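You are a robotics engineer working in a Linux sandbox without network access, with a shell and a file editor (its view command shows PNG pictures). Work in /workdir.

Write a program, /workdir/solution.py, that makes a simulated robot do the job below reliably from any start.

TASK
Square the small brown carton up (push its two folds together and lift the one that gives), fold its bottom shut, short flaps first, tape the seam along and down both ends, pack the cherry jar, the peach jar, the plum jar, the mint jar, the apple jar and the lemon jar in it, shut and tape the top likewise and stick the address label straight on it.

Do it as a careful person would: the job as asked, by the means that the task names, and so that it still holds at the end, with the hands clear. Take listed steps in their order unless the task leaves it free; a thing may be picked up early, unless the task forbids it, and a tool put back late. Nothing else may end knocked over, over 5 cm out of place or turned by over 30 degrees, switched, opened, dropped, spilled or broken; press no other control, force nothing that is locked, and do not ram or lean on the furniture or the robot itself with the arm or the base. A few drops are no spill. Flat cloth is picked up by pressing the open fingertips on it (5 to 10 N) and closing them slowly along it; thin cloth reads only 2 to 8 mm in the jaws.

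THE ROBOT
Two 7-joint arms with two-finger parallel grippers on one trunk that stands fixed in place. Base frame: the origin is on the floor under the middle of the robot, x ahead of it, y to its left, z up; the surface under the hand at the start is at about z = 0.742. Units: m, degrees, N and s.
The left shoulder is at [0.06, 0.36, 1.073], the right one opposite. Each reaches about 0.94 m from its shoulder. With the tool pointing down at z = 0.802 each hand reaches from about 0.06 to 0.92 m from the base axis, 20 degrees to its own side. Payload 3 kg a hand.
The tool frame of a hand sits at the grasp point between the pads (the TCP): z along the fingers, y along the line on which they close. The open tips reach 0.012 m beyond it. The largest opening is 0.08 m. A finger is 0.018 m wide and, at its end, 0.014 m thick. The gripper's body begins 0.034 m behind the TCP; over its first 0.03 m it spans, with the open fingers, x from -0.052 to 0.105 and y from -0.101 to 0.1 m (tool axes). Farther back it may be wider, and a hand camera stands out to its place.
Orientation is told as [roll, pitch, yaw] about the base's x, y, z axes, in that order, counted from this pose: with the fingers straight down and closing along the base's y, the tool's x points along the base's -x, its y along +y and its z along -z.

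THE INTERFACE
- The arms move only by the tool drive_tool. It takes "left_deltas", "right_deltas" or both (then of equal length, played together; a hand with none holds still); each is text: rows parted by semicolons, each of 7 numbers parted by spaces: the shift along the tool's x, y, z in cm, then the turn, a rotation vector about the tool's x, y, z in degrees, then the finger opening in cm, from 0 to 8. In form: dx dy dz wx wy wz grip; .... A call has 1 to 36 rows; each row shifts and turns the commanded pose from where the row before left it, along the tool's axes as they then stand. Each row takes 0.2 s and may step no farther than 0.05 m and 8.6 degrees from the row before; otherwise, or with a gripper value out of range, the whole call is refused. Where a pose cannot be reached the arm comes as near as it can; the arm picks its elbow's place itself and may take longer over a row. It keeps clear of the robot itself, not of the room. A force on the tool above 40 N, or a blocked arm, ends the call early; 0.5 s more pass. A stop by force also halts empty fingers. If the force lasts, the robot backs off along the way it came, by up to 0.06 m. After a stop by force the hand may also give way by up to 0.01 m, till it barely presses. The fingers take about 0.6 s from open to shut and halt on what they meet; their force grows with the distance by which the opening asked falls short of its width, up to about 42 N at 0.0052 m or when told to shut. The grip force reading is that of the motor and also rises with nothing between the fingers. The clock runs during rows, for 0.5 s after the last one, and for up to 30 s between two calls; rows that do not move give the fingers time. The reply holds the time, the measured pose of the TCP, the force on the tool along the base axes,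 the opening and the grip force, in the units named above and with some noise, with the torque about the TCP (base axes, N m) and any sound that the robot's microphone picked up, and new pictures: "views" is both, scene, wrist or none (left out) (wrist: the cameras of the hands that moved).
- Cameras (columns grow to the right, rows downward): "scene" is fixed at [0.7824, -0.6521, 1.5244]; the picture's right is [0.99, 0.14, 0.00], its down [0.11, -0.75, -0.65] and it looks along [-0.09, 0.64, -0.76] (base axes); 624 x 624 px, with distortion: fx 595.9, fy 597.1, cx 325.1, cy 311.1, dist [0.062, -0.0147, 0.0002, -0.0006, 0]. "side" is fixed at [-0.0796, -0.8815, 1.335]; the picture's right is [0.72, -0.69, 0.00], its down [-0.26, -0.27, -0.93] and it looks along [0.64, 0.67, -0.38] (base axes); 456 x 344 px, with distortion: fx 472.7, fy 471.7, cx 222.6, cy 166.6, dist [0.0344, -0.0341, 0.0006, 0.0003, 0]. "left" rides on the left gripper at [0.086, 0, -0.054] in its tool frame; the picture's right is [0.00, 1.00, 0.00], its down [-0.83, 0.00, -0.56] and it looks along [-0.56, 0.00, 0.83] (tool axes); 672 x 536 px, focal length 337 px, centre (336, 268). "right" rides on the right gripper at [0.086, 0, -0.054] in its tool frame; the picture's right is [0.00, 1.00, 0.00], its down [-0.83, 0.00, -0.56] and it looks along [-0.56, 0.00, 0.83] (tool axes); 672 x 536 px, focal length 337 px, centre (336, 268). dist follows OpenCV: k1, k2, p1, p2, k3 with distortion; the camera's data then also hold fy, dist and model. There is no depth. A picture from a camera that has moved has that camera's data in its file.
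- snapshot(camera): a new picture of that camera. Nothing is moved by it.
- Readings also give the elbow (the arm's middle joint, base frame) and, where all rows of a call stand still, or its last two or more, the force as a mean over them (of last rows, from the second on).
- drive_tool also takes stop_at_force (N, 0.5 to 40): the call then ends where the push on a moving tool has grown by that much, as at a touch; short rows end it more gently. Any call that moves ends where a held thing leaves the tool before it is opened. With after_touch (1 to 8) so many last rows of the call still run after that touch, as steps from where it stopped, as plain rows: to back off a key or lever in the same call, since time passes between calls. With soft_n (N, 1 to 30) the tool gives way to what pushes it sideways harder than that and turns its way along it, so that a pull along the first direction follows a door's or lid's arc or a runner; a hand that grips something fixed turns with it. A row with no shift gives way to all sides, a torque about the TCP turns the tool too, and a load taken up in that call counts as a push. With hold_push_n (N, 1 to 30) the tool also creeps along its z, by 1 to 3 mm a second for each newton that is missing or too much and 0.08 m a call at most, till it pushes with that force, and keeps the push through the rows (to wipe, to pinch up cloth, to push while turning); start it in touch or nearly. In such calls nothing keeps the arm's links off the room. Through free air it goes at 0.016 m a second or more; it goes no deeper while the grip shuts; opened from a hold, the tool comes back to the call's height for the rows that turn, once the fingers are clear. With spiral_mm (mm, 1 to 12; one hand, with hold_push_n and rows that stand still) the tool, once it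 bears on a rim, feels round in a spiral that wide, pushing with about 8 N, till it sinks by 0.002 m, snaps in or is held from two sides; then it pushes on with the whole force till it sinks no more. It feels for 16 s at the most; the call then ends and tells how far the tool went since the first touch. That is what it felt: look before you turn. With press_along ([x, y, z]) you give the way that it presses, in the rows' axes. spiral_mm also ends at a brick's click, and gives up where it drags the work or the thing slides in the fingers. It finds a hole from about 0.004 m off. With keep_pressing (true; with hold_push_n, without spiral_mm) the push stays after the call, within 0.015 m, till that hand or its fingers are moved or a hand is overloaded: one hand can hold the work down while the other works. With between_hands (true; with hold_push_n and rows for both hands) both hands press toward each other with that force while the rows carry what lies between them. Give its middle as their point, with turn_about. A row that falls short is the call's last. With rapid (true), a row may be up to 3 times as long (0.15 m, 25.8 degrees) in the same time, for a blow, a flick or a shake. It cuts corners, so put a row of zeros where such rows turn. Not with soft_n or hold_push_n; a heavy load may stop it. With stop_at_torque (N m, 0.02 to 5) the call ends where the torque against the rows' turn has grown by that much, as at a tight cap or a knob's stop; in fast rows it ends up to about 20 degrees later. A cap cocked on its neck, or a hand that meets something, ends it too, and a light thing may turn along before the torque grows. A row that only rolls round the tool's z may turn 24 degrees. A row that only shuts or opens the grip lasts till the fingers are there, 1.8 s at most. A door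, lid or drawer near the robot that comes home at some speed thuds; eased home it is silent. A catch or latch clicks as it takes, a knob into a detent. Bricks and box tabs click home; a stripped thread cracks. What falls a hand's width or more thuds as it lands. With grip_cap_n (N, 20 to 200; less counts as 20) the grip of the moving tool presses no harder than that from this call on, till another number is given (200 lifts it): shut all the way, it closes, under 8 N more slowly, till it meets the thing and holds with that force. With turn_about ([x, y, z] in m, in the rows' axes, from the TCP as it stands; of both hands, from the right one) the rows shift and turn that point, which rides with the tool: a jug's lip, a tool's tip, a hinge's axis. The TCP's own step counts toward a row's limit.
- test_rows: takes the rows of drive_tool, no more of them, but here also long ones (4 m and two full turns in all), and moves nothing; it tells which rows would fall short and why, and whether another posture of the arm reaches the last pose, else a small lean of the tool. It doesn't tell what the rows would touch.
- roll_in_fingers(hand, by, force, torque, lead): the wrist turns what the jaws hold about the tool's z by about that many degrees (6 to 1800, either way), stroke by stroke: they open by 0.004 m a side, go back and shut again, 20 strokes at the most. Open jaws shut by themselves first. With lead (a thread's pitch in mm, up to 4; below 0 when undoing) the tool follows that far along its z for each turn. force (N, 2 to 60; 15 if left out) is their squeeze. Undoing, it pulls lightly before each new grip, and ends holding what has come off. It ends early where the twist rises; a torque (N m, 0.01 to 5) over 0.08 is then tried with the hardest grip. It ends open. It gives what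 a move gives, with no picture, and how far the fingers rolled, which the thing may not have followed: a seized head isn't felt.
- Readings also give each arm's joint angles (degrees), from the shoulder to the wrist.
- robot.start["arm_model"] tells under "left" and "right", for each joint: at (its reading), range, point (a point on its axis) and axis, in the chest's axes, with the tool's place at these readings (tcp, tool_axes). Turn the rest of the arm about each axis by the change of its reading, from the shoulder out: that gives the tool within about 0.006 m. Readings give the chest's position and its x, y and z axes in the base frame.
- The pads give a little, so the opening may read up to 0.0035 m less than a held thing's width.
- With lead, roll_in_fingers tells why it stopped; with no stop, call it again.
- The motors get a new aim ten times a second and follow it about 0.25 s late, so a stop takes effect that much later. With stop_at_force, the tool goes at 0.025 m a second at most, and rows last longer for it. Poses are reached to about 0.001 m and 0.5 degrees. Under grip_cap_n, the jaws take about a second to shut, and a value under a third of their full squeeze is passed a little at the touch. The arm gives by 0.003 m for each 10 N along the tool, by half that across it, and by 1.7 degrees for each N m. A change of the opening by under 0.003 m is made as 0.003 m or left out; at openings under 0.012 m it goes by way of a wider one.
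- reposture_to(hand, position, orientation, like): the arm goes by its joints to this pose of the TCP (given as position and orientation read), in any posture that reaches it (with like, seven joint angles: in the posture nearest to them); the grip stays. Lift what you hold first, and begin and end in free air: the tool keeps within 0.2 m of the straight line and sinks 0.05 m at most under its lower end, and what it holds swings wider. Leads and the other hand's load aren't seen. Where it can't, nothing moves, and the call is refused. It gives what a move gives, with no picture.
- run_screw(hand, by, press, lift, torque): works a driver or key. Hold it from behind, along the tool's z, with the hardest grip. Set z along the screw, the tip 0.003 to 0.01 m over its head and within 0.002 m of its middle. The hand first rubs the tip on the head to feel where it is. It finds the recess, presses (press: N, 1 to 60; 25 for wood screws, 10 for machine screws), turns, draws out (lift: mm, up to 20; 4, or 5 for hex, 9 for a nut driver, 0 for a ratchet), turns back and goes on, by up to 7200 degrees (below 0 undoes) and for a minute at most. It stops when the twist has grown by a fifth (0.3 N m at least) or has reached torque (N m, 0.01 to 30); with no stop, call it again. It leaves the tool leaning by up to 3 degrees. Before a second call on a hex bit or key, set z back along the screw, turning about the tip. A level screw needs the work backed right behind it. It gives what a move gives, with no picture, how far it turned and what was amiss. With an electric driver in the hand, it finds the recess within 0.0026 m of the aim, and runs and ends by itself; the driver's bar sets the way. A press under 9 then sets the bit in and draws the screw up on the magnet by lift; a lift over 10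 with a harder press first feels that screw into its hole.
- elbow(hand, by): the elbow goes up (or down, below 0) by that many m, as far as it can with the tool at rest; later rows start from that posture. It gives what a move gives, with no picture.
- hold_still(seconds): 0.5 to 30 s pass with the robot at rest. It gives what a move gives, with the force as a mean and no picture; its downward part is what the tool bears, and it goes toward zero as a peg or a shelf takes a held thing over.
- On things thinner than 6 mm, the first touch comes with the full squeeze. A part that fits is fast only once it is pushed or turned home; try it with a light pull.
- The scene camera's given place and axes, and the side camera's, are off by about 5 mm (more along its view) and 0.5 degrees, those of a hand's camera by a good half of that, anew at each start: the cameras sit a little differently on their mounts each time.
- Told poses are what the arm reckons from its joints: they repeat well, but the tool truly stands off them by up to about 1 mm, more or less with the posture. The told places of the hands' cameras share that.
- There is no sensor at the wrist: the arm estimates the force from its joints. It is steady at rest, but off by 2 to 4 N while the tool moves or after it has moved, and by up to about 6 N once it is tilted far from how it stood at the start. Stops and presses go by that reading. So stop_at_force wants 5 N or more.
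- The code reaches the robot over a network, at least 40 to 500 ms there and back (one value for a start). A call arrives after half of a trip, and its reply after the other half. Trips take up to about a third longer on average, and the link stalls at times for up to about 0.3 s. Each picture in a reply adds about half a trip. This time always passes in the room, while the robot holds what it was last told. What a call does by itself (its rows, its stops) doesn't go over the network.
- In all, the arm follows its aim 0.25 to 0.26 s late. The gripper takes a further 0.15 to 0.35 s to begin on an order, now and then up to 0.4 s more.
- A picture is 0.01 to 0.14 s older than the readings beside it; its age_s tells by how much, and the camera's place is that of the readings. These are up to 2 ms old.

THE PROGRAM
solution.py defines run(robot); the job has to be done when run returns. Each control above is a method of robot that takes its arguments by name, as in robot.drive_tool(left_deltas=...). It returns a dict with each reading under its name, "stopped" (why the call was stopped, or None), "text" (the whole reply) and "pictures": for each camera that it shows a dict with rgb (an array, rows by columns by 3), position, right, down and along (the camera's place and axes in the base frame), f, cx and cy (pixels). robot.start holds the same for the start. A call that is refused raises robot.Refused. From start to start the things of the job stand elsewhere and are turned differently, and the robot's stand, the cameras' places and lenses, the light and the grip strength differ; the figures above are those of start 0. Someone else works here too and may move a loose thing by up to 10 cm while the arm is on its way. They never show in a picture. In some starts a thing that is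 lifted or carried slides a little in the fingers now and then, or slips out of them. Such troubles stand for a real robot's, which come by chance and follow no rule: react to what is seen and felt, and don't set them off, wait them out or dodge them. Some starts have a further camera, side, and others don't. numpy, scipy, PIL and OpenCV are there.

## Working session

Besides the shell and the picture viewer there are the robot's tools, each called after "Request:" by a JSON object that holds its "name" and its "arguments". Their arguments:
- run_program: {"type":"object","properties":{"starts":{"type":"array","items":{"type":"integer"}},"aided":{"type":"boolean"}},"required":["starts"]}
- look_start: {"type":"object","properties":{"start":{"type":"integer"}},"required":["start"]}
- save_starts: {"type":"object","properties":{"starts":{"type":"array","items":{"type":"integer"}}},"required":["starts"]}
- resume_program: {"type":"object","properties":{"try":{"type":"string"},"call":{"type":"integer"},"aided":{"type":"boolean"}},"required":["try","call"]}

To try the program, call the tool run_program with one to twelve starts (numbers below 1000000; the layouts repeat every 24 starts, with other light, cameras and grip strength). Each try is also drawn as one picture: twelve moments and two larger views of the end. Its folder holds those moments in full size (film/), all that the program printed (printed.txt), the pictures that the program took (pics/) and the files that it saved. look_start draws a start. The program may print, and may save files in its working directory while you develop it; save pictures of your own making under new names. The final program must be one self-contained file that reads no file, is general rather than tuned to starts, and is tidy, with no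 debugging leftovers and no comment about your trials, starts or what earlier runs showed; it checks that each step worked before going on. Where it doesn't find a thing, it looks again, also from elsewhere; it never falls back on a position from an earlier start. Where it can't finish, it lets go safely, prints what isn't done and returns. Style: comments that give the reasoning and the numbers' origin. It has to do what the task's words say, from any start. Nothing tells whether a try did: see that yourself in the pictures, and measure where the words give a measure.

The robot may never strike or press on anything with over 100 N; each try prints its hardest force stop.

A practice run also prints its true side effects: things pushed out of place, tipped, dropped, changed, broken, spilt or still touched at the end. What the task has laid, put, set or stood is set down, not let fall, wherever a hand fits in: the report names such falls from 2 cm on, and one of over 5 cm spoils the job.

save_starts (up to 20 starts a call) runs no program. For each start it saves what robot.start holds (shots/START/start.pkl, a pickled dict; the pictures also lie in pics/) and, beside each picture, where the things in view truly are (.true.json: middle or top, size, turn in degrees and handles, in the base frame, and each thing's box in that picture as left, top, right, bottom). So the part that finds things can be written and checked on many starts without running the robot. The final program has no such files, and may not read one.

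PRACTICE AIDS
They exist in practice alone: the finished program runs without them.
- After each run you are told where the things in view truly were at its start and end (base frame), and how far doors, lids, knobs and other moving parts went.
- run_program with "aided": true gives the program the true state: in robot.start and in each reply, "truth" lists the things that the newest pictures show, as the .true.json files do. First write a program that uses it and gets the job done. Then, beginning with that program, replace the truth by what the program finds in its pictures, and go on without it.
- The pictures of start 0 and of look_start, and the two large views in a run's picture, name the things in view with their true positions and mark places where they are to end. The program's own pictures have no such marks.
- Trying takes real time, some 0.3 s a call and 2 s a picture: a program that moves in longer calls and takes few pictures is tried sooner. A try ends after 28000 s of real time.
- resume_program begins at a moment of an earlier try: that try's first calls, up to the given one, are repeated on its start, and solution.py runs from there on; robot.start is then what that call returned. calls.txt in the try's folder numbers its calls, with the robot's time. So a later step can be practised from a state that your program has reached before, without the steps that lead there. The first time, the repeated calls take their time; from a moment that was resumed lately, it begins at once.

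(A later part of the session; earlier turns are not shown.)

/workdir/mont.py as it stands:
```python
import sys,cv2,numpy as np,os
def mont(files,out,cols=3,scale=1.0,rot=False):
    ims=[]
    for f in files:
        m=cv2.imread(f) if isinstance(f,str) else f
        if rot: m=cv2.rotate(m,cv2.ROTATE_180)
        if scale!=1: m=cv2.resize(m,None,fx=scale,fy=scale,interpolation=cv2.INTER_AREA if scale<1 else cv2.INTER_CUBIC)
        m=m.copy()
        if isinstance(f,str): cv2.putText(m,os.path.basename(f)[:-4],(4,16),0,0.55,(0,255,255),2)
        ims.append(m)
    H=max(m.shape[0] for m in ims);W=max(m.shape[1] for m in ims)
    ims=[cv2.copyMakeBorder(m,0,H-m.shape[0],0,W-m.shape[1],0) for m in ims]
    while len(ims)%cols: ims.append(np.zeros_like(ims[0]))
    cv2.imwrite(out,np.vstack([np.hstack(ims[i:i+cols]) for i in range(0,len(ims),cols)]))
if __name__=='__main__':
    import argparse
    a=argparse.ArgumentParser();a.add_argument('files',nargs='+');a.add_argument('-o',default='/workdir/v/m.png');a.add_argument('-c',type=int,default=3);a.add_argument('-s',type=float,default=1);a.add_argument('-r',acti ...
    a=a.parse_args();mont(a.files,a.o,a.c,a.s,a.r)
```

```bash
cd /workdir && cat src/a_base.py src/c_arms.py
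```

```text
"""Squares up a flat carton, tapes it, packs six jars in it, shuts it and labels it.

Units are metres and degrees, finger openings in moves are in cm. All is found with the two hand
cameras; contact is felt as lag, the distance by which a compliant arm stays behind its aim.
"""
import warnings
from contextlib import suppress
from itertools import product

import cv2
import numpy as np
from scipy.optimize import least_squares, linear_sum_assignment
from scipy.spatial.transform import Rotation

warnings.filterwarnings("ignore")  # gimbal lock of level hands, means over hidden pixels

X, Y, Z = np.eye(3)
HANDS = ("left", "right")
SIDE = {"left": 1, "right": -1}
TABLE = 0.742  # height of the work surface, from the robot's description
TIP = 0.012    # the fingertips reach this far beyond the TCP

# Sizes of the things, as they measure in the pictures.
HALF_L, HALF_W = 0.107, 0.0765  # from the carton's middle to the middle of its walls
WALL_H, FLAP, CARD = 0.09, 0.076, 0.003
JAR_R, JAR_H = 0.023, 0.056
LID_RING = 0.0146               # radius of the coloured ring on a lid
LABEL_L, LABEL_W = 0.114, 0.076
LABEL_Z = TABLE + 0.075         # the label lies on top of its feeder


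class Trouble(Exception):
    """A step did not work."""


class Slipped(Trouble):
    """A held thing left the fingers."""


class Cramped(Trouble):
    """There is no room for the hand round a jar."""


def other(hand):
    return HANDS[hand == "left"]


def vec(*values):
    return np.array(values, float)


def sin(angle):
    return np.sin(np.radians(angle))


def cos(angle):
    return np.cos(np.radians(angle))


def norm(v):
    return np.linalg.norm(v, axis=-1)


def turn(axis, angle):
    return Rotation.from_rotvec(np.asarray(axis, float) / norm(axis) * np.radians(angle)).as_matrix()


DOWN = np.diag([-1.0, 1.0, -1.0])  # the tool's axes at orientation [0, 0, 0]


def down(yaw=0.0, roll=0.0, pitch=0.0):
    """Fingers down and turned by yaw, then leant about the base's x (roll) and y (pitch)."""
    return turn(Y, pitch) @ turn(X, roll) @ turn(Z, yaw) @ DOWN


def box_corners(xs, ys, zs):
    return np.array([(x, y, z) for x in xs for y in ys for z in zs], float)


class Frame:
    """A level frame: a runs along the heading, n to its left, h up."""

    def __init__(self, x, y, heading, z):
        self.origin, self.heading = vec(x, y, z), heading
        self.axes = turn(Z, heading)
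        self.along, self.left = self.axes[:, 0], self.axes[:, 1]

    def at(self, a, n, h=0.0):
        return self.origin + self.axes @ vec(a, n, h)

    def world(self, points):
        return self.origin + points @ self.axes.T

    def local(self, points):
        return (points - self.origin) @ self.axes

    def down(self, yaw=0.0, roll=0.0, pitch=0.0):
        return self.axes @ down(yaw, roll, pitch)

    @property
    def pose(self):
        return vec(*self.origin[:2], self.heading)


# ---------------------------------------------------------------- moving

SHOULDER = {"left": vec(0.06, 0.36, 1.073), "right": vec(0.06, -0.36, 1.073)}
CREEP = 0.002  # a row's step onto something stiff: a touch at 3 cm/s already jolts the arm with 40 N


class Pose:
    """Where a hand is to be: the TCP's place, the tool's axes and the finger opening."""

    def __init__(self, place, axes, grip):
        self.place, self.axes, self.grip = np.array(place, float), axes, grip

    def __add__(self, shift):
        return Pose(self.place + shift, self.axes, self.grip)

    def __sub__(self, shift):
        return self + -shift

    def opened(self, grip):
        return Pose(self.place, self.axes, grip)

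    def raised_to(self, z):
        return self + Z * max(z - self.place[2], 0)

    def turned(self, rotation, pivot):
        return Pose(pivot + rotation @ (self.place - pivot), rotation @ self.axes, self.grip)

    def world(self, points):
        return self.place + points @ self.axes.T


def point_at(place, point, axes, grip):
    """The pose that brings a point which rides with the tool to a place."""
    return Pose(place - axes @ point, axes, grip)


def touching(place, normal, axes, grip):
    """The pose in which the fingertips' nearest corners just touch a plane at a place."""
    half = grip / 200
    corners = box_corners((-0.009, 0.009), (-half - 0.014, -half, half, half + 0.014), (TIP,)) @ axes.T
    heights = corners @ normal
    nearest = np.average(corners, 0, np.exp((heights.min() - heights) / 0.002))
    return Pose(place - nearest - normal * (heights.min() - nearest @ normal), axes, grip)


def hand_parts(grip):
    """The hand as convex parts in tool axes, from the robot's description and its pictures."""
    xs, half = (-0.009, 0.009), grip / 200
    finger = np.vstack([box_corners(xs, (half, half + 0.014), (TIP, 0)),
                        box_corners(xs, (half, half + 0.013, half + 0.026), (-0.02, -0.034))])
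    boxes = [((-0.031, 0.031), (-0.05, 0.05), (-0.1, -0.034)), ((-0.022, 0.022), (-0.101, 0.101), (-0.1, -0.034)),
             ((-0.052, -0.028), (-0.016, 0.016), (-0.077, -0.04)),   # a lump opposite the camera
             ((0.079, 0.105), (-0.013, 0.013), (-0.075, -0.049)),    # the camera
             ((0.03, 0.08), (-0.01, 0.01), (-0.085, -0.07)),         # its bracket
             ((-0.045, 0.045), (-0.045, 0.045), (-0.25, -0.1))]      # the wrist
    return [finger, finger * (1, -1, 1)] + [
        box_corners(*(np.linspace(low, high, int((high - low) / 0.02) + 2) for low, high in box)) for box in boxes]


def spare_reach(hand, pose):
    """By the arm's model the wrist lies 0.21 m behind the TCP and 0.088 m aside, up to 0.719 m from the shoulder."""
    way = (pose.world(-0.21 * Z) - SHOULDER[hand]) @ pose.axes
    return 0.719 - np.hypot(way[2], norm(way[:2]) - 0.088)


def bearing(hand, place):
    away = place - SHOULDER[hand]
    return np.degrees(np.arctan2(away[1], away[0]))


def yaw_of(hand, pose):
    """The yaw of a hand that points about down, within the turn that its last joint allows (-209 to 119)."""
    yaw, middle = np.degrees(np.arctan2(-pose.axes[0, 1], pose.axes[1, 1])), bearing(hand, pose.place) - 45 * SIDE[hand]
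    return middle + (yaw - middle + 180) % 360 - 180


class Arms:
    """Drives the hands through poses. Rows chain from the aim, not from the reading, so a push is kept up."""

    def __init__(self, robot):
        self.robot, self.reply = robot, robot.start
        self.aim = {hand: self.reading(hand) for hand in HANDS}
        self.mounts = {hand: np.zeros(6) for hand in HANDS}
        self.sounds = ""

    def reading(self, hand):
        axes = Rotation.from_euler("xyz", self.reply[hand + "_orientation"], degrees=True).as_matrix() @ DOWN
        return Pose(self.reply[hand + "_position"], axes, min(100 * self.opening(hand), 8))

    def opening(self, hand):
        return max(self.reply[hand + "_opening"], 0)

    def lag(self, hand, point=np.zeros(3)):
        """How far a point of the tool stays from its aim: about 0.5 mm for each newton."""
        return self.reading(hand).world(point) - self.aim[hand].world(point)

    def note(self, reply, hands, expected_stop=False):
        self.reply = reply
        self.sounds += " ".join(line for line in reply["text"].split("\n") if "heard" in line)
        failed = reply["stopped"] or next((line for line in reply["text"].split("\n") if "short by" in line), None)
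        for hand in HANDS if reply["stopped"] else hands if failed else ():  # a stop also drops the other hand's aim
            self.aim[hand] = self.reading(hand).opened(self.aim[hand].grip)
        if failed and not (expected_stop and reply["stopped"]):
            raise (Slipped if "left the tool" in failed else Trouble)(failed)

    def go(self, hand, *poses, **options):
        self.together({hand: poses}, **options)

    def both(self, poses_of, **options):
        self.together({hand: poses_of(hand) for hand in HANDS}, **options)

    def together(self, ways, step=0.04, swing=8.0, wait=0, **options):
        """Straight from pose to pose, at most step and swing a row, then wait rows at rest."""
        stops = {hand: [self.aim[hand]] for hand in ways}
        for goals in zip(*ways.values()):
            legs = [(hand, stops[hand][-1], goal) for hand, goal in zip(ways, goals)]
            turns = [Rotation.from_matrix(start.axes.T @ goal.axes) for _, start, goal in legs]
            count = max(1, *(norm(goal.place - start.place) / step for _, start, goal in legs),
                        *(np.degrees(rotation.magnitude()) / swing for rotation in turns))
            for share in np.linspace(0, 1, int(np.ceil(count - 1e-6)) + 1)[1:]:
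                for (hand, start, goal), rotation in zip(legs, turns):
                    axes = start.axes @ Rotation.from_rotvec(rotation.as_rotvec() * share).as_matrix()
                    stops[hand].append(Pose(start.place + (goal.place - start.place) * share, axes, goal.grip))
        stops = {hand: poses + poses[-1:] * wait for hand, poses in stops.items()}
        for first in range(0, len(next(iter(stops.values()))) - 1, 36):
            rows = {}
            for hand, poses in stops.items():
                part = poses[first:first + 37]
                rows[hand + "_deltas"] = "; ".join(map(self.row, part, part[1:]))
                self.aim[hand] = part[-1]
            self.note(self.robot.drive_tool(**rows, **options), ways, "stop_at_force" in options)
            if self.reply["stopped"]:
                break

    @staticmethod
    def row(start, goal):
        rotation = Rotation.from_matrix(start.axes.T @ goal.axes).as_rotvec(degrees=True)
        return " ".join(f"{value:.4f}" for value in (*100 * (goal.place - start.place) @ start.axes, *rotation, goal.grip))

    def shift(self, hand, by, **options):
        self.go(hand, self.aim[hand] + by, **options)

    def press(self, hand, direction, lag, point=np.zeros(3)):
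        """Moves on till a point of the tool lags by that much. Returns the way to the touch and the aim's whole way."""
        free, width, gone, behind, touches = self.lag(hand, point), self.opening(hand), 0, 0, []
        while behind < lag - 0.0004 and len(touches) < 4:  # what gives way to four pushes would only slide off
            if gone > 0.03:
                raise Trouble("nothing is felt where the carton should be")
            gone += lag - behind
            self.shift(hand, direction * (lag - behind), step=CREEP, wait=2)
            behind = (free - self.lag(hand, point)) @ direction
            if self.aim[hand].grip == 0 and self.opening(hand) > width + 0.0002:
                behind = lag  # what the fingers hold begins to turn in them and so takes no more
            touches += [gone - behind] * int(behind > 0.0018)  # less may be the joints' friction
        return touches[0], gone

    def set_grip(self, hand, grip, **options):
        self.go(hand, self.aim[hand].opened(grip), wait=2, **options)

    def repose(self, hand, pose, like=None):
        """Through free air by the joints, into the posture nearest to like; else elbow up."""
        if like is None:
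            heading = -SIDE[hand] * bearing(hand, pose.place)
            like = (heading, 15, 0, 115, 0, 52, heading + SIDE[hand] * yaw_of(hand, pose))
        orientation = Rotation.from_matrix(pose.axes @ DOWN).as_euler("xyz", degrees=True)
        self.note(self.robot.reposture_to(hand=hand, position=pose.place.tolist(), orientation=orientation.tolist(),
                                          like=[float(angle) for angle in like]), [hand])
        self.aim[hand] = pose.opened(self.aim[hand].grip)

    def view(self, hand, picture):
        """A picture with both hands and the other forearm blanked out."""
        margin, hiding = box_corners(*[(-0.004, 0.004)] * 3), []
        for each in HANDS:
            pose = self.reading(each)
            parts = hand_parts(pose.grip)[:5 if each == hand else None]  # the rest lies behind its own camera
            hiding += [pose.world((part[:, None] + margin).reshape(-1, 3)) for part in parts]
            if each != hand:
                joints = (pose.world(-0.21 * Z), self.reply[each + "_elbow"])
                hiding.append(np.vstack([joint + box_corners(*[(-0.07, 0.07)] * 3) for joint in joints]))
        return View(hand, picture, hiding, self.mounts[hand])

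    def picture(self, hand):
        return self.robot.snapshot(camera=hand)["pictures"][hand]

    def look(self, *hands):
        return [self.view(hand, self.picture(hand)) for hand in hands]
```

```bash
cd /workdir && cat src/d_room.py src/e_poses.py; cat L; grep -n "TROUBLE" runs/083_start116/log.txt | cut -c1-600; ls runs/083_start116
```

```text
# ---------------------------------------------------------------- what stands where

TRANSIT = TABLE + 0.19  # the TCP's height on its way: above the upright carton's open flaps
JAR_OPEN = 6.4          # 9 mm to spare on each side of a jar
PARK_GRIP = -0.008      # the TCP over the lid when a jar is set aside,
PACK_GRIP = 0.004       # and when it is packed: the hand's body must stay above the carton's rim
PARKING = (PARK_GRIP, PACK_GRIP), sorted(range(-44, 45, 4), key=abs)  # the heights and leans open to the former


def outside(points, frame, *ranges):
    """The distance of points from a rectangle (ranges of a and n) or a box (also of h) in a frame."""
    local = frame.local(points)[..., :len(ranges)]
    low, high = np.transpose(ranges)
    return norm(np.maximum(0, np.maximum(low - local, local - high)))


def upright_grip(place, yaw, lean, grip):
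    """Leaning about the line on which the fingers close keeps the pads upright on a jar."""
    return Pose(place, turn(Z, yaw) @ down(pitch=-lean), grip)


class Room:
    """The things on the table as last seen, and the room that they leave for the hands."""

    def __init__(self):
        self.jars = {}      # the middles of the lids, for the jars that are yet to be packed
        self.gun = self.label = self.leaflet = None
        self.carton = None  # while it stands open, with its long flaps spread
        self.front = self.right = self.wall = None

    def roofs(self):
        """What a jar can stand under: the label's free end and the spread flaps, whose last 15 mm give way."""
        roofs = [(self.label, (-LABEL_L / 2, 0), (-LABEL_W / 2, LABEL_W / 2), 0.001)]
        return roofs + [(self.carton, (-HALF_L, HALF_L), (-0.14, 0.14), 0.01)] * bool(self.carton)

    def clearance(self, points, but=(), floor=-1.0):
        """The least distance from points to all that stands there. Roofs count as solid down to floor below them."""
        blocks = [(self.gun, (-0.06, 0.06), (-0.012, 0.012), (-1, 0.018)),
                  (self.gun, (0.06, 0.25), (-0.05, 0.08), (-1, 0.028)),
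                  (self.label, (-0.033, 0.086), (-0.06, 0.06), (-1, 0))]  # its feeder
        blocks += [(self.carton, (-0.11, 0.11), (-0.08, 0.08), (-1, FLAP))] * bool(self.carton)
        blocks += [(*roof, (floor, top)) for *roof, top in self.roofs()]
        a, n, h = self.leaflet.local(points).T
        ahead = np.maximum(LEAFLET_SLOPE * h - a, 0) / np.hypot(1, LEAFLET_SLOPE)
        gaps = [self.wall - points[:, 1], np.hypot(ahead, np.maximum(abs(n) - LEAFLET_HALF, 0))]
        gaps += [outside(points, *block) for block in blocks]
        gaps += [np.hypot(np.maximum(norm((points - lid)[:, :2]) - JAR_R, 0), np.maximum(points[:, 2] - lid[2], 0))
                 for name, lid in self.jars.items() if name not in but]
        return np.min(gaps)

    def room_for(self, pose, but=(), floor=-1.0):
        return self.clearance(pose.world(np.vstack(hand_parts(pose.grip))), but, floor)

    def in_carton(self, place):
        return bool(self.carton) and outside(place, self.carton, (-HALF_L, HALF_L), (-HALF_W, HALF_W)) == 0

    def room_on_way(self, name, lid, pose, way_out):
        """For a hand that comes down way_out from a jar, slides in round it, and leaves with it by the same way."""
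        if any(outside(lid + way_out, *roof) < JAR_R + 0.002 for *roof, _ in self.roofs()):
            return 0.0
        gaps = [self.room_for(pose + way_out, [name])]
        for share in (0, 1 / 3, 2 / 3) if way_out.any() else ():
            jar = lid + circle(JAR_R, 12) + (share + 1 / 3) * way_out - 0.01 * Z
            gaps += [self.room_for(pose + share * way_out, [name], -0.012), self.clearance(jar, [name], -0.012)]
        return min(gaps)

    def jar_grip(self, hand, name, lid, heights, leans, slide=0.0):
        """The handiest way to stand round a jar, as (yaw, lean, height, way out), or None."""
        if self.in_carton(lid):  # it slipped in there: the hand fits in as it does for packing
            a, n, _ = self.carton.local(lid)
            yaw = self.carton.heading + (-50 if abs(a) < 0.02 else 0 if a > 0 else 180)
            return (yaw, leans[0], PACK_GRIP + CARD, 0 * Z) if abs(a) < 0.058 and abs(n) < 0.035 else None
        best, best_score = None, -np.inf
        for height, lean, twist in product(heights, leans, np.arange(-105, 196, 7.5)):  # as the last joint allows
            # Beyond 12 mm more room is of no use; then the least twist and lean and the deepest grip win.
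            cost = 2e-5 * abs(twist) + 1e-4 * abs(lean) + 0.2 * height
            if 0.012 - cost < best_score:
                continue
            yaw = bearing(hand, lid) - SIDE[hand] * twist
            pose, way_out = upright_grip(lid + height * Z, yaw, lean, JAR_OPEN), slide * turn(Z, yaw) @ X
            # Close to the robot a hand that leans would line up with its forearm, where the wrist is singular.
            singular = norm((pose.world(-0.21 * Z) - SHOULDER[hand])[:2]) < 0.45 + 0.004 * abs(lean)
            spare = min(spare_reach(hand, each) for each in (pose, pose + way_out, pose.raised_to(TRANSIT) + way_out))
            if spare > 0.007 and not singular:
                free = min(self.room_on_way(name, lid, pose, way_out), spare / 2, 0.012)
                if free > 0.003 and free - cost > best_score:
                    best, best_score = (yaw, lean, height, way_out), free - cost
        return best

    def any_grip(self, hand, name, heights, leans):
        """From under a roof a jar is drawn out level."""
        grips = (self.jar_grip(hand, name, self.jars[name], heights, leans, slide)
                 for slide in (0, 0.02, -0.02, 0.04, -0.04, 0.06, -0.06))
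        return next(filter(None, grips), None)

    def notice_jars(self, views, middle, reach, ignore=lambda place: False):
        """Takes the jars' places from new pictures, also of those that were moved. Returns the names seen."""
        seen, strays = {}, []
        for group in gather_lids(views, middle, reach):
            place = lid_place(group)
            known = [name for name, lid in self.jars.items() if norm(lid - place) < 0.015]
            if known:
                seen[known[0]] = place
            elif not ignore(place):
                strays.append(group)
        missing = [name for name in self.jars if name not in seen]
        for name, group in name_jars(strays, missing, self.jars).items():
            if norm(lid_place(group) - self.jars[name]) < 0.13:  # things are moved by 0.1 m at most
                seen[name] = lid_place(group)
        self.jars.update(seen)
        return list(seen)


# ---------------------------------------------------------------- the hands on the carton
# A standing carton's frame has a along the seam, away from the robot, and h = 0 at the long flaps' creases.

BOTTOM_UP = TABLE + FLAP + WALL_H + 0.0005  # it stands on its open top flaps
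UPRIGHT = TABLE + WALL_H + 0.0025           # it stands on its shut bottom
PINCH = 0.058                               # a flap is pinched this far from its crease
PINCH_TWIST = 15                            # the hand's slant in the flap's plane, which keeps the wrist off its singularity


def squeeze_poses(flat, angle, push, heights):
    """Both hands at the folds of the lying carton when it is open by angle, each aimed push into it.

    The left fingers, shut, block the left fold with the edge of their tips. The right hand hooks the
    right fold with one finger and lifts it round the lower end of the right wall.
    """
    # The rising left wall passes under the lump on the left hand, which then backs off and serves as its stop.
    back = max(0, 0.04 - 0.055 * cos(angle) / sin(angle))
    # The hook stays a little below the fold, so that it cannot slip over it.
    lift = 0.15 * (sin(angle) - sin(2)) - np.interp(angle, [20, 60, 90], [0, 0.004, 0.006])
    inward = 0.15 * (1 - cos(angle)) - np.interp(angle, [10, 90], [0, 0.003])
    blocker = flat.down(-90, np.interp(angle, [10, 30], [-4, 0]))  # once upright, its camera clears the tape gun
    return {"left": point_at(flat.at(0, FOLD + back - push, heights["left"]), vec(-0.009, 0, TIP), blocker, 0),
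            "right": point_at(flat.at(0, inward + push - FOLD, heights["right"] + lift), vec(0, -0.04, TIP),
                              flat.down(0, 15), 8)}


def shear_pose(box, hand, angle, offset, lean, reach=PINCH):
    """A hand on the long flap of a standing carton whose corners stand at angle, offset along that flap.

    The flap is bent outward by lean, or the two hands would not get past each other.
    """
    side = SIDE[hand]
    crease = box.at(side * HALF_W * cos(angle) + offset, side * HALF_W * sin(angle))
    return Pose(crease + reach * Z, box.down(pitch=PINCH_TWIST), 0).turned(turn(box.along, -side * lean), crease)


def flap_way(outward, angle):
    """Along a flap from its crease, and out of its outer face. At 0 it is upright, at 90 shut."""
    return Z * cos(angle) - outward * sin(angle), outward * cos(angle) + Z * sin(angle)


def on_flap(crease, outward, angle, distance, axes, grip, face=1):
    along, normal = flap_way(outward, angle)
    return touching(crease + along * distance + face * normal * CARD / 2, face * normal, axes, grip)


def splay_pose(box, hand, angle):
    """Shut fingers on the inner face of a long flap."""
    side = SIDE[hand]
    axes = box.down(-90 * side, -side * np.interp(angle, [-40, 10], [0, 15]))
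    return on_flap(box.at(0, side * HALF_W), side * box.left, angle, 0.06, axes, 0, face=-1)


def crease_pose(box, skew, hand, angle):
    """Shut fingers on the outer face of a short flap: the left hand on the far one, the right on the near one."""
    side = SIDE[hand]
    # Off the middle the pushes would skew the carton, so the hands make room for each other by leaning apart.
    if hand == "left":
        axes = box.down(-180, np.interp(angle, [0, 80], [-18, -8]), np.interp(angle, [0, 70], [0, 17]))
    else:
        axes = box.down(0, np.interp(angle, [0, 80], [10, 8]), np.interp(angle, [0, 70], [-10, -15]))
    crease = box.at(side * HALF_L, 0, -0.0035)  # a card lower than the long flaps' creases
    distance = np.interp(angle, [-20, 20, 100], [0.063, 0.055, 0.047])
    return on_flap(crease, side * turn(Z, -skew) @ box.along, angle, distance, axes, 0)


def fold_pose(box, hand, angle):
    """Open fingers on the outer face of a long flap. A flap that is spread far rides on their sides."""
    side, left = SIDE[hand], hand == "left"
    lean = np.interp(angle, [-88, -65, 0, 80], [20, 30, 30, 40 if left else 42])  # less at first: the camera is low
    outward, steep = side * box.left, max(angle, -lean)
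    crease = box.at(-0.025 if left else 0.035, side * HALF_W)
    crease = crease + FLAP * (flap_way(outward, angle)[0] - flap_way(outward, steep)[0])
    axes = box.down(-90 * side, -side * lean)
    return on_flap(crease, outward, steep, np.interp(angle, [-30, 20], [0.062, 0.042 if left else 0.05]), axes, 8)


def rim_pose(box, a, n, lean):
    """Open fingers on the carton's top, leaning outward. Their pads grip only up to a lean of 12 degrees."""
    side = np.sign(n)
    return touching(box.at(a, n, CARD / 2), Z, box.down(-90 * side, -lean * side), 8)


def clamp_pose(hand, middle, heading, roll, push):
    """A level hand whose open fingertips press flat on a long wall, where their pads grip."""
    side, axes = SIDE[hand], turn(Z, heading) @ turn(Y, roll)
    place = middle + axes @ Y * side * (HALF_W + CARD / 2 + TIP - push)
    return Pose(place, axes @ np.column_stack([-Z, side * X, -side * Y]), 4)


TAIL = 0.053     # the tape runs a little over half way down each end, as the leaflet shows
GUN_HANDLE = 0.022
# The gun is gripped at the front of its handle, 5 cm behind its balance point. A weak grip would let its nose
# sink; so the hand goes deep and leans back till the lump on its body lies on the handle and props it.
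GUN_GRIP, GUN_LEAN = vec(0.05, 0, -0.011), turn(Y, 17)
OVER_HANDLE = (0.01, 0.065), (-0.101, 0.101)  # there the hand's body comes lower than a jar's lid


class GunHold:
    """How the gun sits in the left fingers."""

    def __init__(self, rim=None):
        self.rim = rim    # where the hand's camera saw its hub's rim when it was gripped
        self.askew = 0.0  # the hand is turned by this much on the handle, in the gun's plane
        self.slid = 0.0   # the gun has slid out by this much toward its nose

    @property
    def axes(self):
        """The tool's, in the gun's frame."""
        return turn(Z, self.askew) @ down(180) @ GUN_LEAN

    @property
    def roller(self):
        """Its place in the tool's axes."""
        return (GUN_ROLLER - GUN_GRIP + self.slid * X) @ self.axes

    def pose(self, box, a, h, pitch, n=0.0):
        """The hand with the roller at a place. At pitch 90 the gun points down, at more back to the robot."""
        pitch = max(pitch, 74 - self.askew)  # the wrist turns no farther
        nose = box.along * cos(pitch) - Z * sin(pitch)
        gun = np.column_stack([nose, np.cross(box.left, nose), box.left])
        return point_at(box.at(a, n, h), self.roller, gun @ self.axes, 0)


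def gun_pose(gun):
    """The left hand on the gun where it lies."""
    return Pose(gun.at(*GUN_GRIP), gun.axes @ GunHold().axes, 0)


LABEL_BITE = 0.015  # how far the fingertips reach over the label's end
LABEL_N = -0.034    # it goes on the right top flap, beside the seam, as the leaflet shows


def label_pose(tip, heading, slant, grip):
    """The right hand, 37 degrees from level and closing up and down, with its fingertips at a place.

    slant turns the fingers to the right in the plane in which they pinch.
    """
    return point_at(tip, TIP * Z, turn(Z, heading) @ down(90, 0, 37 - 90) @ turn(Y, slant), grip)
#!/bin/bash
# L RUNDIR [filter]: show log ; L -s RUN: summary of all starts of a run
if [ "$1" = -s ]; then for d in /workdir/runs/$2_*; do echo "# $(basename $d)"; grep -E "${3:-==}" $d/log.txt | tail -${4:-1} | cut -c1-${W:-230}; done; exit; fi
d=$(ls -d /workdir/runs/$1); shift; cut -c1-${W:-230} $d/log.txt | ${@:-cat}
437:== TROUBLE stopped in row 1 (left hand): the force on the tool passed its limit at 40 N (the readings are from after the  ['tape:1528', 'carry_gun:1399', 'grip_gun:1383', 'set_grip:610', 'go:559', 'together:583', 'note:556']
calls.txt
ck0.pkl
ck1.pkl
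ck10.pkl
ck2.pkl
ck3.pkl
ck4.pkl
ck5.pkl
ck6.pkl
ck7.pkl
ck8.pkl
ck9.pkl
film
film.png
hist.pkl
log.txt
pics
printed.txt
solution.py
```

```bash
cd /workdir && tail -32 runs/083_start116/log.txt | cut -c1-330; cat C D; cat devtail.py
```

```text
      TRUTH box 0.6150 0.0220 0.7890 psi 20.3 age 6 ctn [0.641, -0.051, 0.789] y-160.0 t90 ribo 90 riwa 90 babo 90 bawa 90 rito 90 bato 90 leto 90 frto -82
397 fold_shut:1334  |l 0.580,0.045,0.850 lag 1.4,-3.0,6.6 F 4,-6,10 g79.9/0 q37,26,-6,120,21,26,-55 
398 fold_long_flap:1350  |r 0.713,-0.140,0.835 lag 0.7,-0.6,-0.2 F 2,-0,0 g79.9/0 q-14,50,35,91,-6,48,-96 
399 fold_long_flap:1351  |r 0.659,0.006,0.865 lag 0.9,-1.4,1.8 F 3,-3,3 g79.9/0 q-14,55,47,93,6,45,-97 
400 fold_long_flap:1353  |r 0.658,0.008,0.852 lag 0.7,-0.8,4.0 F 1,-4,5 g79.9/0 q-14,57,47,92,6,44,-98 
401 fold_shut:1336  |l 0.577,0.053,0.851 lag 0.1,0.4,6.3 F 1,1,15 g79.6/0 q-5,31,38,124,79,9,-122 
402 fold_shut:1340  |r 0.640,0.031,0.854 lag -0.9,0.5,3.5 F -0,2,7 g79.9/0 q-5,66,47,70,-4,74,-116 
403 fold_shut:1341  |r 0.641,0.032,0.852 lag -0.6,0.8,10.5 F -6,-2,19 g79.6/0 q-3,67,46,66,-4,77,-114 
404 fold_shut:1343  |l 0.535,0.159,0.931 lag -1.7,-0.3,0.2 F -1,-2,-3 g79.9/0 q-16,5,36,141,76,28,-118 
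405 side_views:1026  |l 0.569,0.145,0.985 lag -0.7,0.2,0.7 F 0,-2,-0 g79.9/0 q-6,8,30,124,-5,50,-43 
  LOC find_box:1015 top_outline 0.6117 0.0263 20.5 [87.8 90.  -0. ] share 0.98
      TRUTH box 0.6110 0.0275 0.7890 psi 20.6 age 7 ctn [0.637, -0.044, 0.789] y-160.0 t90 bawa 90 rito 90 lebo 90 bato 90 lewa 90 leto 90 frto 90
    TRUTH box 0.6110 0.0275 0.7890 psi 20.6 age 8 ctn [0.637, -0.044, 0.789] y-160.0 t90 bawa 90 rito 90 lebo 90 bato 90 lewa 90 leto 90 frto 90
    cherr 0.620,0.003,0.773 peach 0.602,0.053,0.773 plum  0.642,0.092,0.777 mint  0.663,0.030,0.777 apple 0.582,-0.037,0.777 lemon 0.560,0.025,0.777 addre 0.757,-0.335,0.817 y-90.0 t0 red t 0.680,0.429,0.771 y-1.0 t0
== STEP 10 tape the top (call 408, t 715)
409 grip_gun:1373 RP |l 0.713,0.377,0.981 lag -0.6,0.0,0.1 F 0,-2,0 g79.9/0 q-3,23,2,100,-1,56,-92 
411 grip_gun:1373 RP |l 0.724,0.426,0.981 lag -0.0,-0.7,-0.1 F -1,-2,-0 g79.9/0 q-18,26,15,97,-8,58,-182 
  LOC find_gun:1360 gun_outline 0.6789 0.4265 -1.5 [0.011] share 0.85
413 grip_gun:1377  |l 0.729,0.425,0.840 lag -0.3,0.1,-0.2 F 0,-2,0 g79.9/0 q-18,35,12,112,-13,17,-179 
  LOC find_gun:1360 gun_outline 0.6796 0.4274 -1.8 [0.011] share 0.98
415 grip_gun:1380  |l 0.730,0.425,0.780 lag 0.6,-0.4,0.5 F -0,-2,-0 g50.0/0 q-17,43,10,109,-15,12,-177 
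416 grip_gun:1381  |l 0.730,0.425,0.766 lag 0.4,-0.4,0.5 F -1,-2,-1 g50.0/0 q-15,45,8,108,-14,11,-179 
417 grip_gun:1382  |l 0.730,0.425,0.760 lag 0.2,-0.3,0.0 F 1,-1,-0 g50.0/0 q-15,46,8,108,-14,11,-178 
418 grip_gun:1383  |l 0.730,0.425,0.760 lag 0.9,-0.4,0.4 F -0,-1,3 g22.0/30 q-15,46,8,108,-14,11,-178 STOP stopped in row 1 (left hand): the force on the tool passed its limit at 40 N (the readings are from after the stop); the commanded pose is now the measured one
== TROUBLE stopped in row 1 (left hand): the force on the tool passed its limit at 40 N (the readings are from after the  ['tape:1528', 'carry_gun:1399', 'grip_gun:1383', 'set_grip:610', 'go:559', 'together:583', 'note:556']
    TRUTH box 0.6110 0.0275 0.7890 psi 20.6 age 19 ctn [0.638, -0.044, 0.789] y-160.0 t90 bawa 90 rito 90 bato 88 lewa 90 leto 90 frto 87
    cherr 0.621,0.003,0.773 peach 0.602,0.053,0.773 plum  0.642,0.092,0.777 mint  0.663,0.030,0.777 apple 0.582,-0.037,0.777 lemon 0.560,0.025,0.777 addre 0.757,-0.335,0.817 y-90.0 t0 red t 0.681,0.427,0.771 y-2.0 t0
420 let_go:1736  |l 0.730,0.425,0.769 lag 0.0,-0.3,-2.7 F -1,-2,-5 g22.0/30 q-16,44,9,108,-14,12,-179 
421 let_go:1739  |l 0.730,0.426,0.771 lag -0.5,0.7,-0.9 F 0,-2,-0 g33.8/0 q-16,44,9,108,-14,12,-179 
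422 let_go:1740  |l 0.731,0.426,1.050 lag 0.9,0.5,-0.2 F -0,-2,-0 g33.8/0 q-24,16,19,107,-4,41,-185 
423 let_go:1739  |r 0.642,0.032,0.854 lag 0.0,0.2,-0.4 F -0,-2,5 g79.9/1 q-3,67,46,66,-4,78,-114 
424 let_go:1740  |r 0.642,0.032,1.047 lag 0.3,0.3,-3.1 F -0,1,-2 g79.9/0 q-3,55,51,59,0,93,-106 
#!/bin/bash
# compact log: C RUNDIR FROM_PATTERN [sed range end]
sed -n "/$2/,${3:-\$}p" /workdir/runs/$1/log.txt | grep -v "^    cherr" | sed -E "s/ F [-0-9,]+//g; s/0\.([0-9]{3})/.\1/g; s/^([0-9]+) [a-z_]+:/\1 :/; s/STOP stopped in/STOP/; ${Q:+s/ q[-0-9,]+//g}" | cut -c1-${W:-200}
#!/bin/bash
# D RUNDIR: gun log, terse
grep -v "^    cherr" /workdir/runs/$1/log.txt | sed -E "s/ q[-0-9,]+//g; s/0\.([0-9]{3})/.\1/g; s/^([0-9]+) [a-z_]*:?/\1 /; s/\|l [-0-9.,]+ lag [-0-9.,]+ //; s/TRUTH box//; s/age.*//" | cut -c1-${W:-120}


# ================================================================ DEV
import sys, pickle, os, traceback, glob
np.set_printoptions(precision=4, suppress=True, linewidth=250)
_log = open("log.txt", "w")
def log(*a): print(*a, file=_log, flush=True)
def _pack(o):
    if isinstance(o, Frame): return ("F", *o.pose, o.origin[2])
    if isinstance(o, Pose): return ("P", o.place, o.axes, o.grip)
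    if isinstance(o, dict): return {k: _pack(v) for k, v in o.items() if k not in ("robot", "pictures", "truth", "arms", "room", "hold")}
    return o
def _unpack(o):
    if isinstance(o, tuple) and o and isinstance(o[0], str): return {"F": Frame, "P": Pose}[o[0]](*o[1:])
    if isinstance(o, dict): return {k: _unpack(v) for k, v in o.items()}
    return o
def _where():
    f = sys._getframe(2); out = []
    while f and len(out) < 2:
        if isinstance(f.f_locals.get("self"), Job) and f.f_code.co_name[0] != "<": out.append("%s:%d" % (f.f_code.co_name, f.f_lineno))
        f = f.f_back
    return " ".join(out[:1])
class Proxy:
    def __init__(s, r): s.r, s.start, s.Refused, s.n, s.T, s.job, s.hist = r, r.start, r.Refused, 0, {}, None, []; s.truth(r.start)
    def truth(s, rep):
        for t in rep.get("truth", []): s.T[t["name"].replace("small brown ", "")] = dict(t, n=s.n)
    def __getattr__(s, name):
        def call(**k):
            s.n += 1; w = _where(); rep = getattr(s.r, name)(**k); s.truth(rep)
            if name == "snapshot":
                if k["camera"] in HANDS: s.hist.append((s.n, k["camera"], {a: b for a, b in s.job.arms.reply.items() if a not in ("pictures", "truth")}, dict(s.T)))
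                return rep
            hands = [k["hand"]] if "hand" in k else [h for h in HANDS if h + "_deltas" in k]
            line = "%d %s %s" % (s.n, w, "RP" if name == "reposture_to" else "")
            for h in hands:
                p = np.array(rep[h + "_position"]); lag = (p - (np.array(k["position"]) if "position" in k else s.job.arms.aim[h].place)) * 1000
                line += " |%s %.3f,%.3f,%.3f lag %.1f,%.1f,%.1f F %.0f,%.0f,%.0f g%.1f/%.0f q%s" % (h[0], *p, *lag, *rep[h + "_wrist_force"], rep[h + "_opening"] * 1000, rep[h + "_grip_force"], ",".join("%.0f" % q for q in rep[h + "_joint angles"]))
            if "left" in hands and s.job.hold is not None and "position" not in k:
                from_ = s.job.arms.reply; s.job.arms.reply = rep; A = s.job.arms; line += " K%.0f ROL %.1f,%.1f,%.1f T%.2f" % (s.job.hold.askew, *(A.lag("left", s.job.hold.roller) @ s.job.box.axes * 1000), np.dot(rep["left_torque"], s.job.box.left)); A.reply = from_
            log(line, *[l for l in rep["text"].split("\n") if "heard" in l or "short by" in l], "STOP " + rep["stopped"] if rep["stopped"] else "")
            if TRACE and TRACE in w: log("       ", s.state())
            return rep
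        return call
    def state(s, snap=True):
        if not s.T: return ""
        if snap: s.snapshot(camera="scene")
        T = s.T; out = "TRUTH"
        if "carton left wall" in T and "carton right wall" in T:
            l, r = (np.array(T["carton %s wall" % k]["centre"]) for k in ("left", "right")); c = (l + r) / 2
            out += " box %.4f %.4f %.4f psi %.1f age %d" % (*c, (np.degrees(np.arctan2(*(l - r)[1::-1])) + 90) % 180 - 90, s.n - min(T["carton %s wall" % k]["n"] for k in ("left", "right")))
        if "carton" in T: out += " ctn %s y%s t%s" % (T["carton"]["centre"], T["carton"]["yaw"], T["carton"]["tilt"])
        if TRACE and "red tape gun" in T: g = T["red tape gun"]; return out.split("age")[0] + "GUN %s %s y%s t%s age %d" % (g["centre"], g["handles"][0], g["yaw"], g["tilt"], s.n - g["n"])
        out += " " + " ".join("".join(w[:2] for w in k.split()[1:3]) + " %.0f" % t["now"] for k, t in T.items() if "now" in t and t["n"] > s.n - 4)
        return out
    def things(s):
        return " ".join("%s %s%s" % (k[:5], ",".join("%.3f" % v for v in t.get("handles", [t["centre"]])[0]), " y%s t%s" % (t["yaw"], t["tilt"]) if "jar" not in k or t["tilt"] > 2 else "") for k, t in s.T.items() if "carton" not in k and "feeder" not in k and "yaw" in t)
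_locate = locate
def locate(views, shape, *a, **k):
    F, extra, share = _locate(views, shape, *a, **k)
    log("  LOC %s %s %.4f %.4f %.1f" % (_where(), shape.__name__, *F.pose), np.round(extra, 3 if "gun" in shape.__name__ else 1), "share %.2f" % share)
    if "top" in shape.__name__ or "lying" in shape.__name__: log("     ", PROXY.state(PROXY.n > 8))
    return F, extra, share
_hub, _tc = hub_rim, tape_contrast
def hub_rim(v): r = _hub(v); log("  HUB", r); return r
def tape_contrast(*a): r = _tc(*a); log("  TAPE", np.round(r * 100)); return r
_notice = Room.notice_jars
def _notice2(self, *a, **k):
    seen = _notice(self, *a, **k)
    log("  JARS", *["%s %s" % (n[:3], ",".join("%.1f" % v for v in (self.jars[n][:2] - PROXY.T[n + " jar"]["centre"][:2]) * 1000) if n + " jar" in PROXY.T else self.jars[n][:2]) for n in seen])
    return seen
Room.notice_jars = _notice2
def run(robot):
    global PROXY
    P = PROXY = Proxy(robot); first = 0
    if RESUME:
        cks = [(pickle.load(open("/workdir/runs/%s/ck%d.pkl" % r, "rb")), r) for r in RESUME]
        ck, (src, first) = min(cks, key=lambda c: sum(norm(np.subtract(c[0]["arms"]["reply"][h + "_position"], robot.start[h + "_position"])) for h in HANDS) + 1e-4 * abs(c[0]["arms"]["reply"]["clock"] - robot.start.get("clock", 0)))
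        log("resumed from", src, first); P.n = ck["n"]; P.T = ck["T"]; P.start = ck["arms"]["reply"]
    job = P.job = Job(P)
    if RESUME:
        for o, k in ((job, "job"), (job.arms, "arms"), (job.room, "room")): o.__dict__.update(_unpack(ck[k]))
    try:
        if EXP: exec(EXP, dict(globals(), job=job, arms=job.arms, P=P, src=src if RESUME else None))
        for i, (name, step) in enumerate(job.steps()):
            if i < first: continue
            pickle.dump(dict(job=_pack(job.__dict__), arms=_pack(job.arms.__dict__), room=_pack(job.room.__dict__), n=P.n, T=P.T), open("ck%d.pkl" % i, "wb"))
            if i > max(LAST, first): break
            log("== STEP %d %s (call %d, t %.0f)" % (i, name, P.n, job.arms.reply["clock"]))
            step()
            log("   ", P.state()); log("   ", P.things())
            if i == 0: log("    room", job.room.front, job.room.right, job.room.wall, "work", job.work.pose, "mounts", *job.arms.mounts.values(), "jars", *["%s %s" % (n[:3], p[:2]) for n, p in job.room.jars.items()])
        log("== END OK t %.0f" % job.arms.reply["clock"])
    except (Trouble, robot.Refused) as e:
        log("== TROUBLE", str(e)[:110], [f.name + ":%d" % f.lineno for f in traceback.extract_tb(e.__traceback__)][1:]); log("   ", P.state()); log("   ", P.things())
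        if LET_GO: job.let_go()
    except Exception:
        log("== CRASH", traceback.format_exc())
    pickle.dump(P.hist, open("hist.pkl", "wb"))
```

```bash
cd /workdir && cat runs/*/log.txt 2>/dev/null | grep -o "STOP .*" | sed -E 's/row [0-9]+/row N/; s/[0-9]+ N/X N/g; s/[0-9]\.[0-9]+ m/X m/g; s/(left|right) hand/H hand/g' | sort | uniq -c | sort -rn | cut -c1-420 | head -20; echo; grep -H "STOP.*passed its limit" runs/0[67]*/log.txt runs/08*/log.txt | sed -E 's/ q[-0-9,]+//g; s/STOP stopped in//; s/the force on the tool passed its limit//; s/\(the readings.*stop\)//; s/the commanded pose is now the measured one//' | cut -c6-260
```

```text
     20 STOP stopped in row N (H hand): the force on the tool passed its limit at X N (the readings are from after the stop); the commanded pose is now the measured one
     17 STOP stopped in row N (H hand): the held thing left the tool; the commanded pose is now the measured one
      2 STOP stopped in row N (H hand): the force on the tool changed by as much as was asked; the commanded pose now lies on the row's line, as far along as the tool got
      1 STOP stopped (H hand): the held thing left the tool; the commanded pose is now the measured one

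061_start13/log.txt:239 splay:1185  |l 0.586,0.106,0.876 lag -1.0,10.3,80.5 F 1,1,4 g0.0 |r 0.668,-0.138,0.856 lag 4.4,-13.2,61.1 F 0,-0,-0 g0.6  row 11 (left hand):  at 48 N ; 
061_start14/log.txt:389 fold_long_flap:1235  |l 0.576,0.086,0.853 lag 0.2,0.5,8.2 F 1,0,4 g80.0  row 21 (left hand):  at 40 N ; 
061_start16/log.txt:380 fold_long_flap:1235  |l 0.579,0.080,0.853 lag -0.5,0.8,7.7 F 1,0,4 g80.1  row 21 (left hand):  at 40 N ; 
061_start17/log.txt:413 lay_strip:1303  |r 0.636,-0.038,0.852 lag 0.5,-0.5,6.4 F -0,0,3 g79.9  row 10 (right hand):  at 40 N ; 
061_start18/log.txt:252 splay:1185  |l 0.690,0.087,0.868 lag 9.7,13.7,73.1 F 1,0,-0 g0.0 |r 0.669,-0.181,0.844 lag 0.7,-21.0,48.8 F 1,1,-1 g0.0  row 12 (left hand):  at 46 N ; 
078_start100/log.txt:227 let_go:1695  |l 0.808,0.110,1.050 lag -0.6,-0.4,0.0 F -3,-2,-4 g35.6/0 K0 ROL -0.1,-0.5,-0.3 T0.32  row 3 (right hand):  at 40 N ; 
078_start107/log.txt:258 grip_gun:1345  |l 0.719,0.466,0.769 lag 1.3,-0.6,3.4 F -1,2,0 g50.0/0  row 5 (left hand):  at 40 N ; 
078_start97/log.txt:119 open_by_folds:1191  |l 0.614,0.282,0.757 lag 9.6,-37.3,0.1 F -1,2,1 g0.2/1 |r 0.680,0.009,0.884 lag 24.1,-97.4,-28.1 F -1,-1,-0 g80.0/0  row 11 (left hand):  at 40 N ; 
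083_start116/log.txt:418 grip_gun:1383  |l 0.730,0.425,0.760 lag 0.9,-0.4,0.4 F -0,-1,3 g22.0/30  row 1 (left hand):  at 40 N ; 
```

```bash
cd /workdir && cat v/tails.py | head -40; python3 v/tails.py 083_start1{08,09,10,11,12,13,14,15,17,18,19} 2>&1 | cut -c1-200; for r in 108 109 110 111 112 113 114 115 117 118 119; do echo $r $(grep -c "left the tool" runs/083_start$r/log.txt) $(grep -c "bring_gun\|put_gun_back:14.. RP" runs/083_start$r/log.txt) $(grep "TAPE" runs/083_start$r/log.txt | wc -l) $(grep "left the tool" runs/083_start$r/log.txt | cut -d' ' -f2); done
```

```text
import sys; sys.path.insert(0,'/workdir')
from vdev import *
ims=[]
for run in sys.argv[1:]:
    H=hist(run); box=ckpt(run)['job']['box']; ks=sorted(H)[-2:]
    for k,end in zip(ks,(1,-1)):
        P=box.world(np.array([[(end*0.1085,n,h) for n in np.arange(-0.06,0.06,0.0005)] for h in np.arange(0.005,-0.09,-0.0005)]))
        m=np.ascontiguousarray(np.nan_to_num(H[k].colours(P),nan=60).astype(np.uint8)[...,::-1])
        for h in range(0,90,10): cv2.line(m,(0,10+2*h),(15,10+2*h),(255,255,0),1)
        ims.append(m)
cv2.imwrite('/workdir/v/m.png',np.hstack(ims))
108 0 4 6
109 0 4 6
110 0 4 6
111 0 4 6
112 2 4 6 pack_jar:1618 take_jar:1151
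113 0 4 6
114 2 4 6 set_aside:1175 pack_jar:1618
115 2 4 6 pack_jar:1618 take_jar:1151
117 0 4 6
118 0 4 6
119 0 4 6
```

View /workdir/v/m.png

```text
read_image /workdir/v/m.png failed: ret.returncode=1, ret.stderr=b'convert: the picture is 5280x190 pixels; each side may be at most 4096\n'
```

```bash
cd /workdir && sed -i "s#^cv2.imwrite.*#while len(ims)%6: ims.append(ims[0]*0)\ncv2.imwrite('/workdir/v/m.png',np.vstack([np.hstack(ims[i:i+6]) for i in range(0,len(ims),6)]))#" v/tails.py && python3 v/tails.py 083_start1{08,09,10,11,12,13,14,15,17,18,19}
```

```text
(no output)
```

View /workdir/v/m.png

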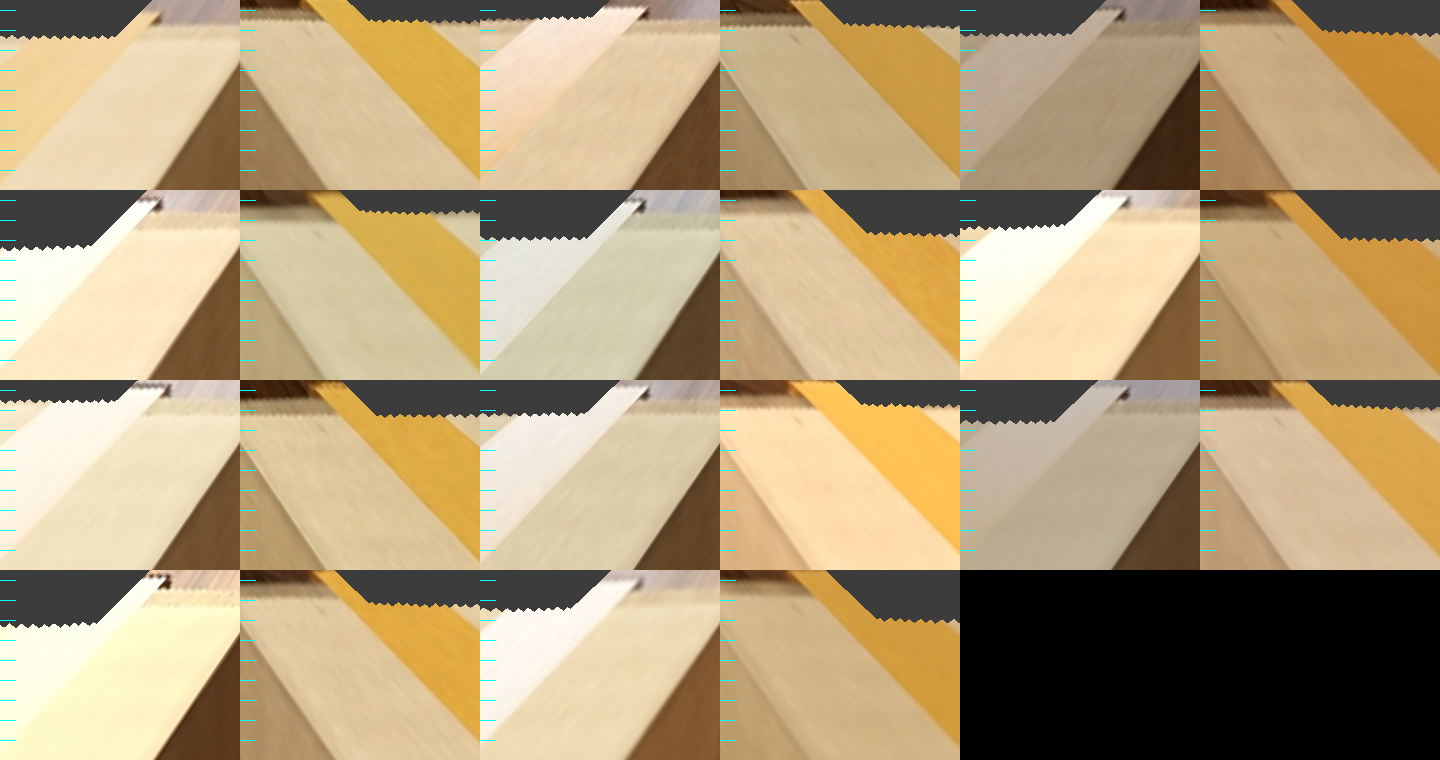

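```bash
cd /workdir && cat vdev.py | head -30; grep -n -B7 "TAPE" runs/083_start108/log.txt | cut -c1-110 | tail -14
```

```text
"""offline access to saved pictures as View objects"""
import sys,glob,json,pickle,cv2,numpy as np
def build(parts=None):
    return ''.join(open(f).read() for f in sorted(glob.glob('/workdir/src/*.py')))
exec(build())
np.set_printoptions(precision=4,suppress=True,linewidth=200)
def finger_hulls(p,R,g):
    F=np.array([(x,y,z) for x in(-.013,.013) for y,z in((-.004,.016),(.018,.016),(.03,-.02),(.03,-.05),(-.004,-.05))])
    return [p+((F+[0,g/2,0])*[1,s,1])@R.T for s in(1,-1)]
def loadv(path,g=0.08,mount=np.zeros(6)):
    c=json.load(open(path+'.json')); c['rgb']=cv2.imread(path+'.png')[:,:,::-1].copy()
    A=np.column_stack([c['right'],c['down'],c['along']]); C=np.column_stack([(0,1,0),(-.827,0,-.563),(-.563,0,.827)]); R=A@np.linalg.inv(C); p=np.array(c['position'])-R@(0.086,0,-0.054)
    return View(path.split('_')[-1],c,finger_hulls(p,R,g),mount)
def survey(s):
    d=glob.glob(f'/workdir/runs/051_start{s}')[0]
    return [loadv(f[:-4]) for f in sorted(glob.glob(d+'/pics/*t.png'))],pickle.load(open(d+'/truth.pkl','rb'))
NAMES='cherry peach plum mint apple lemon'.split()
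from mont import mont
def show(views,outlines=(),out='/workdir/v/m.png',cols=3,scale=0.7,rot=True):
    ims=[]
    for v in views:
        m=np.ascontiguousarray(np.nan_to_num(v.rgb,nan=60).astype(np.uint8)[...,::-1])
        for P in outlines:
            for u in v.pixels(P): cv2.circle(m,(int(np.clip(u[0],-99,999)),int(np.clip(u[1],-99,999))),1,(255,255,0),-1)
        ims.append(m)
    mont(ims,out,cols=cols,scale=scale,rot=rot)
def unpack(o):
    if isinstance(o,tuple) and o and isinstance(o[0],str): return {"F":Frame,"P":Pose}[o[0]](*o[1:])
    if isinstance(o,dict): return {k:unpack(v) for k,v in o.items()}
    return o
253:  TAPE [19. 29. 30. 29. 29. 31. 31. 30. 28. 25. 25.]
254:  TAPE [35. 33. 34. 33.]
255:  TAPE [29. 30. 32. 34.]
--
492-474 side_views:1026  |l 0.583,0.195,0.984 lag 0.3,0.2,-0.1 F 0,-1,4 g80.1/0 q4,6,14,125,-2,49,-56 |r 0.653
493-  LOC find_box:1015 top_outline 0.6179 0.0701 15.7 [86.7 83.5  0.1] share 0.99
494-      TRUTH box 0.6165 0.0705 0.7890 psi 16.1 age 5 ctn [0.638, -0.003, 0.789] y-164.0 t90 bawa 90 babo 90
495-478 taped:1513 RP |r 0.486,0.022,0.945 lag -0.1,-0.2,0.3 F -0,-1,1 g79.6/0 q26,12,14,125,10,40,17 
496-479 taped:1514 RP |l 0.750,0.118,0.944 lag -0.3,0.0,-0.7 F -2,-0,2 g80.1/0 q-3,40,27,86,-11,52,-141 
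497-482 flank:931 RP |l 0.580,0.205,0.994 lag -0.2,-0.1,-0.1 F 1,0,3 g80.1/0 q2,4,15,125,-1,50,-57 
498-483 flank:931 RP |r 0.656,-0.064,0.995 lag 0.5,0.4,0.2 F -1,0,1 g79.6/0 q25,24,2,96,-1,59,-79 
499:  TAPE [17. 25. 25. 27. 29. 30. 31. 29. 27. 27. 27.]
500:  TAPE [31. 31. 30. 32.]
501:  TAPE [37. 37. 36. 36.]
```

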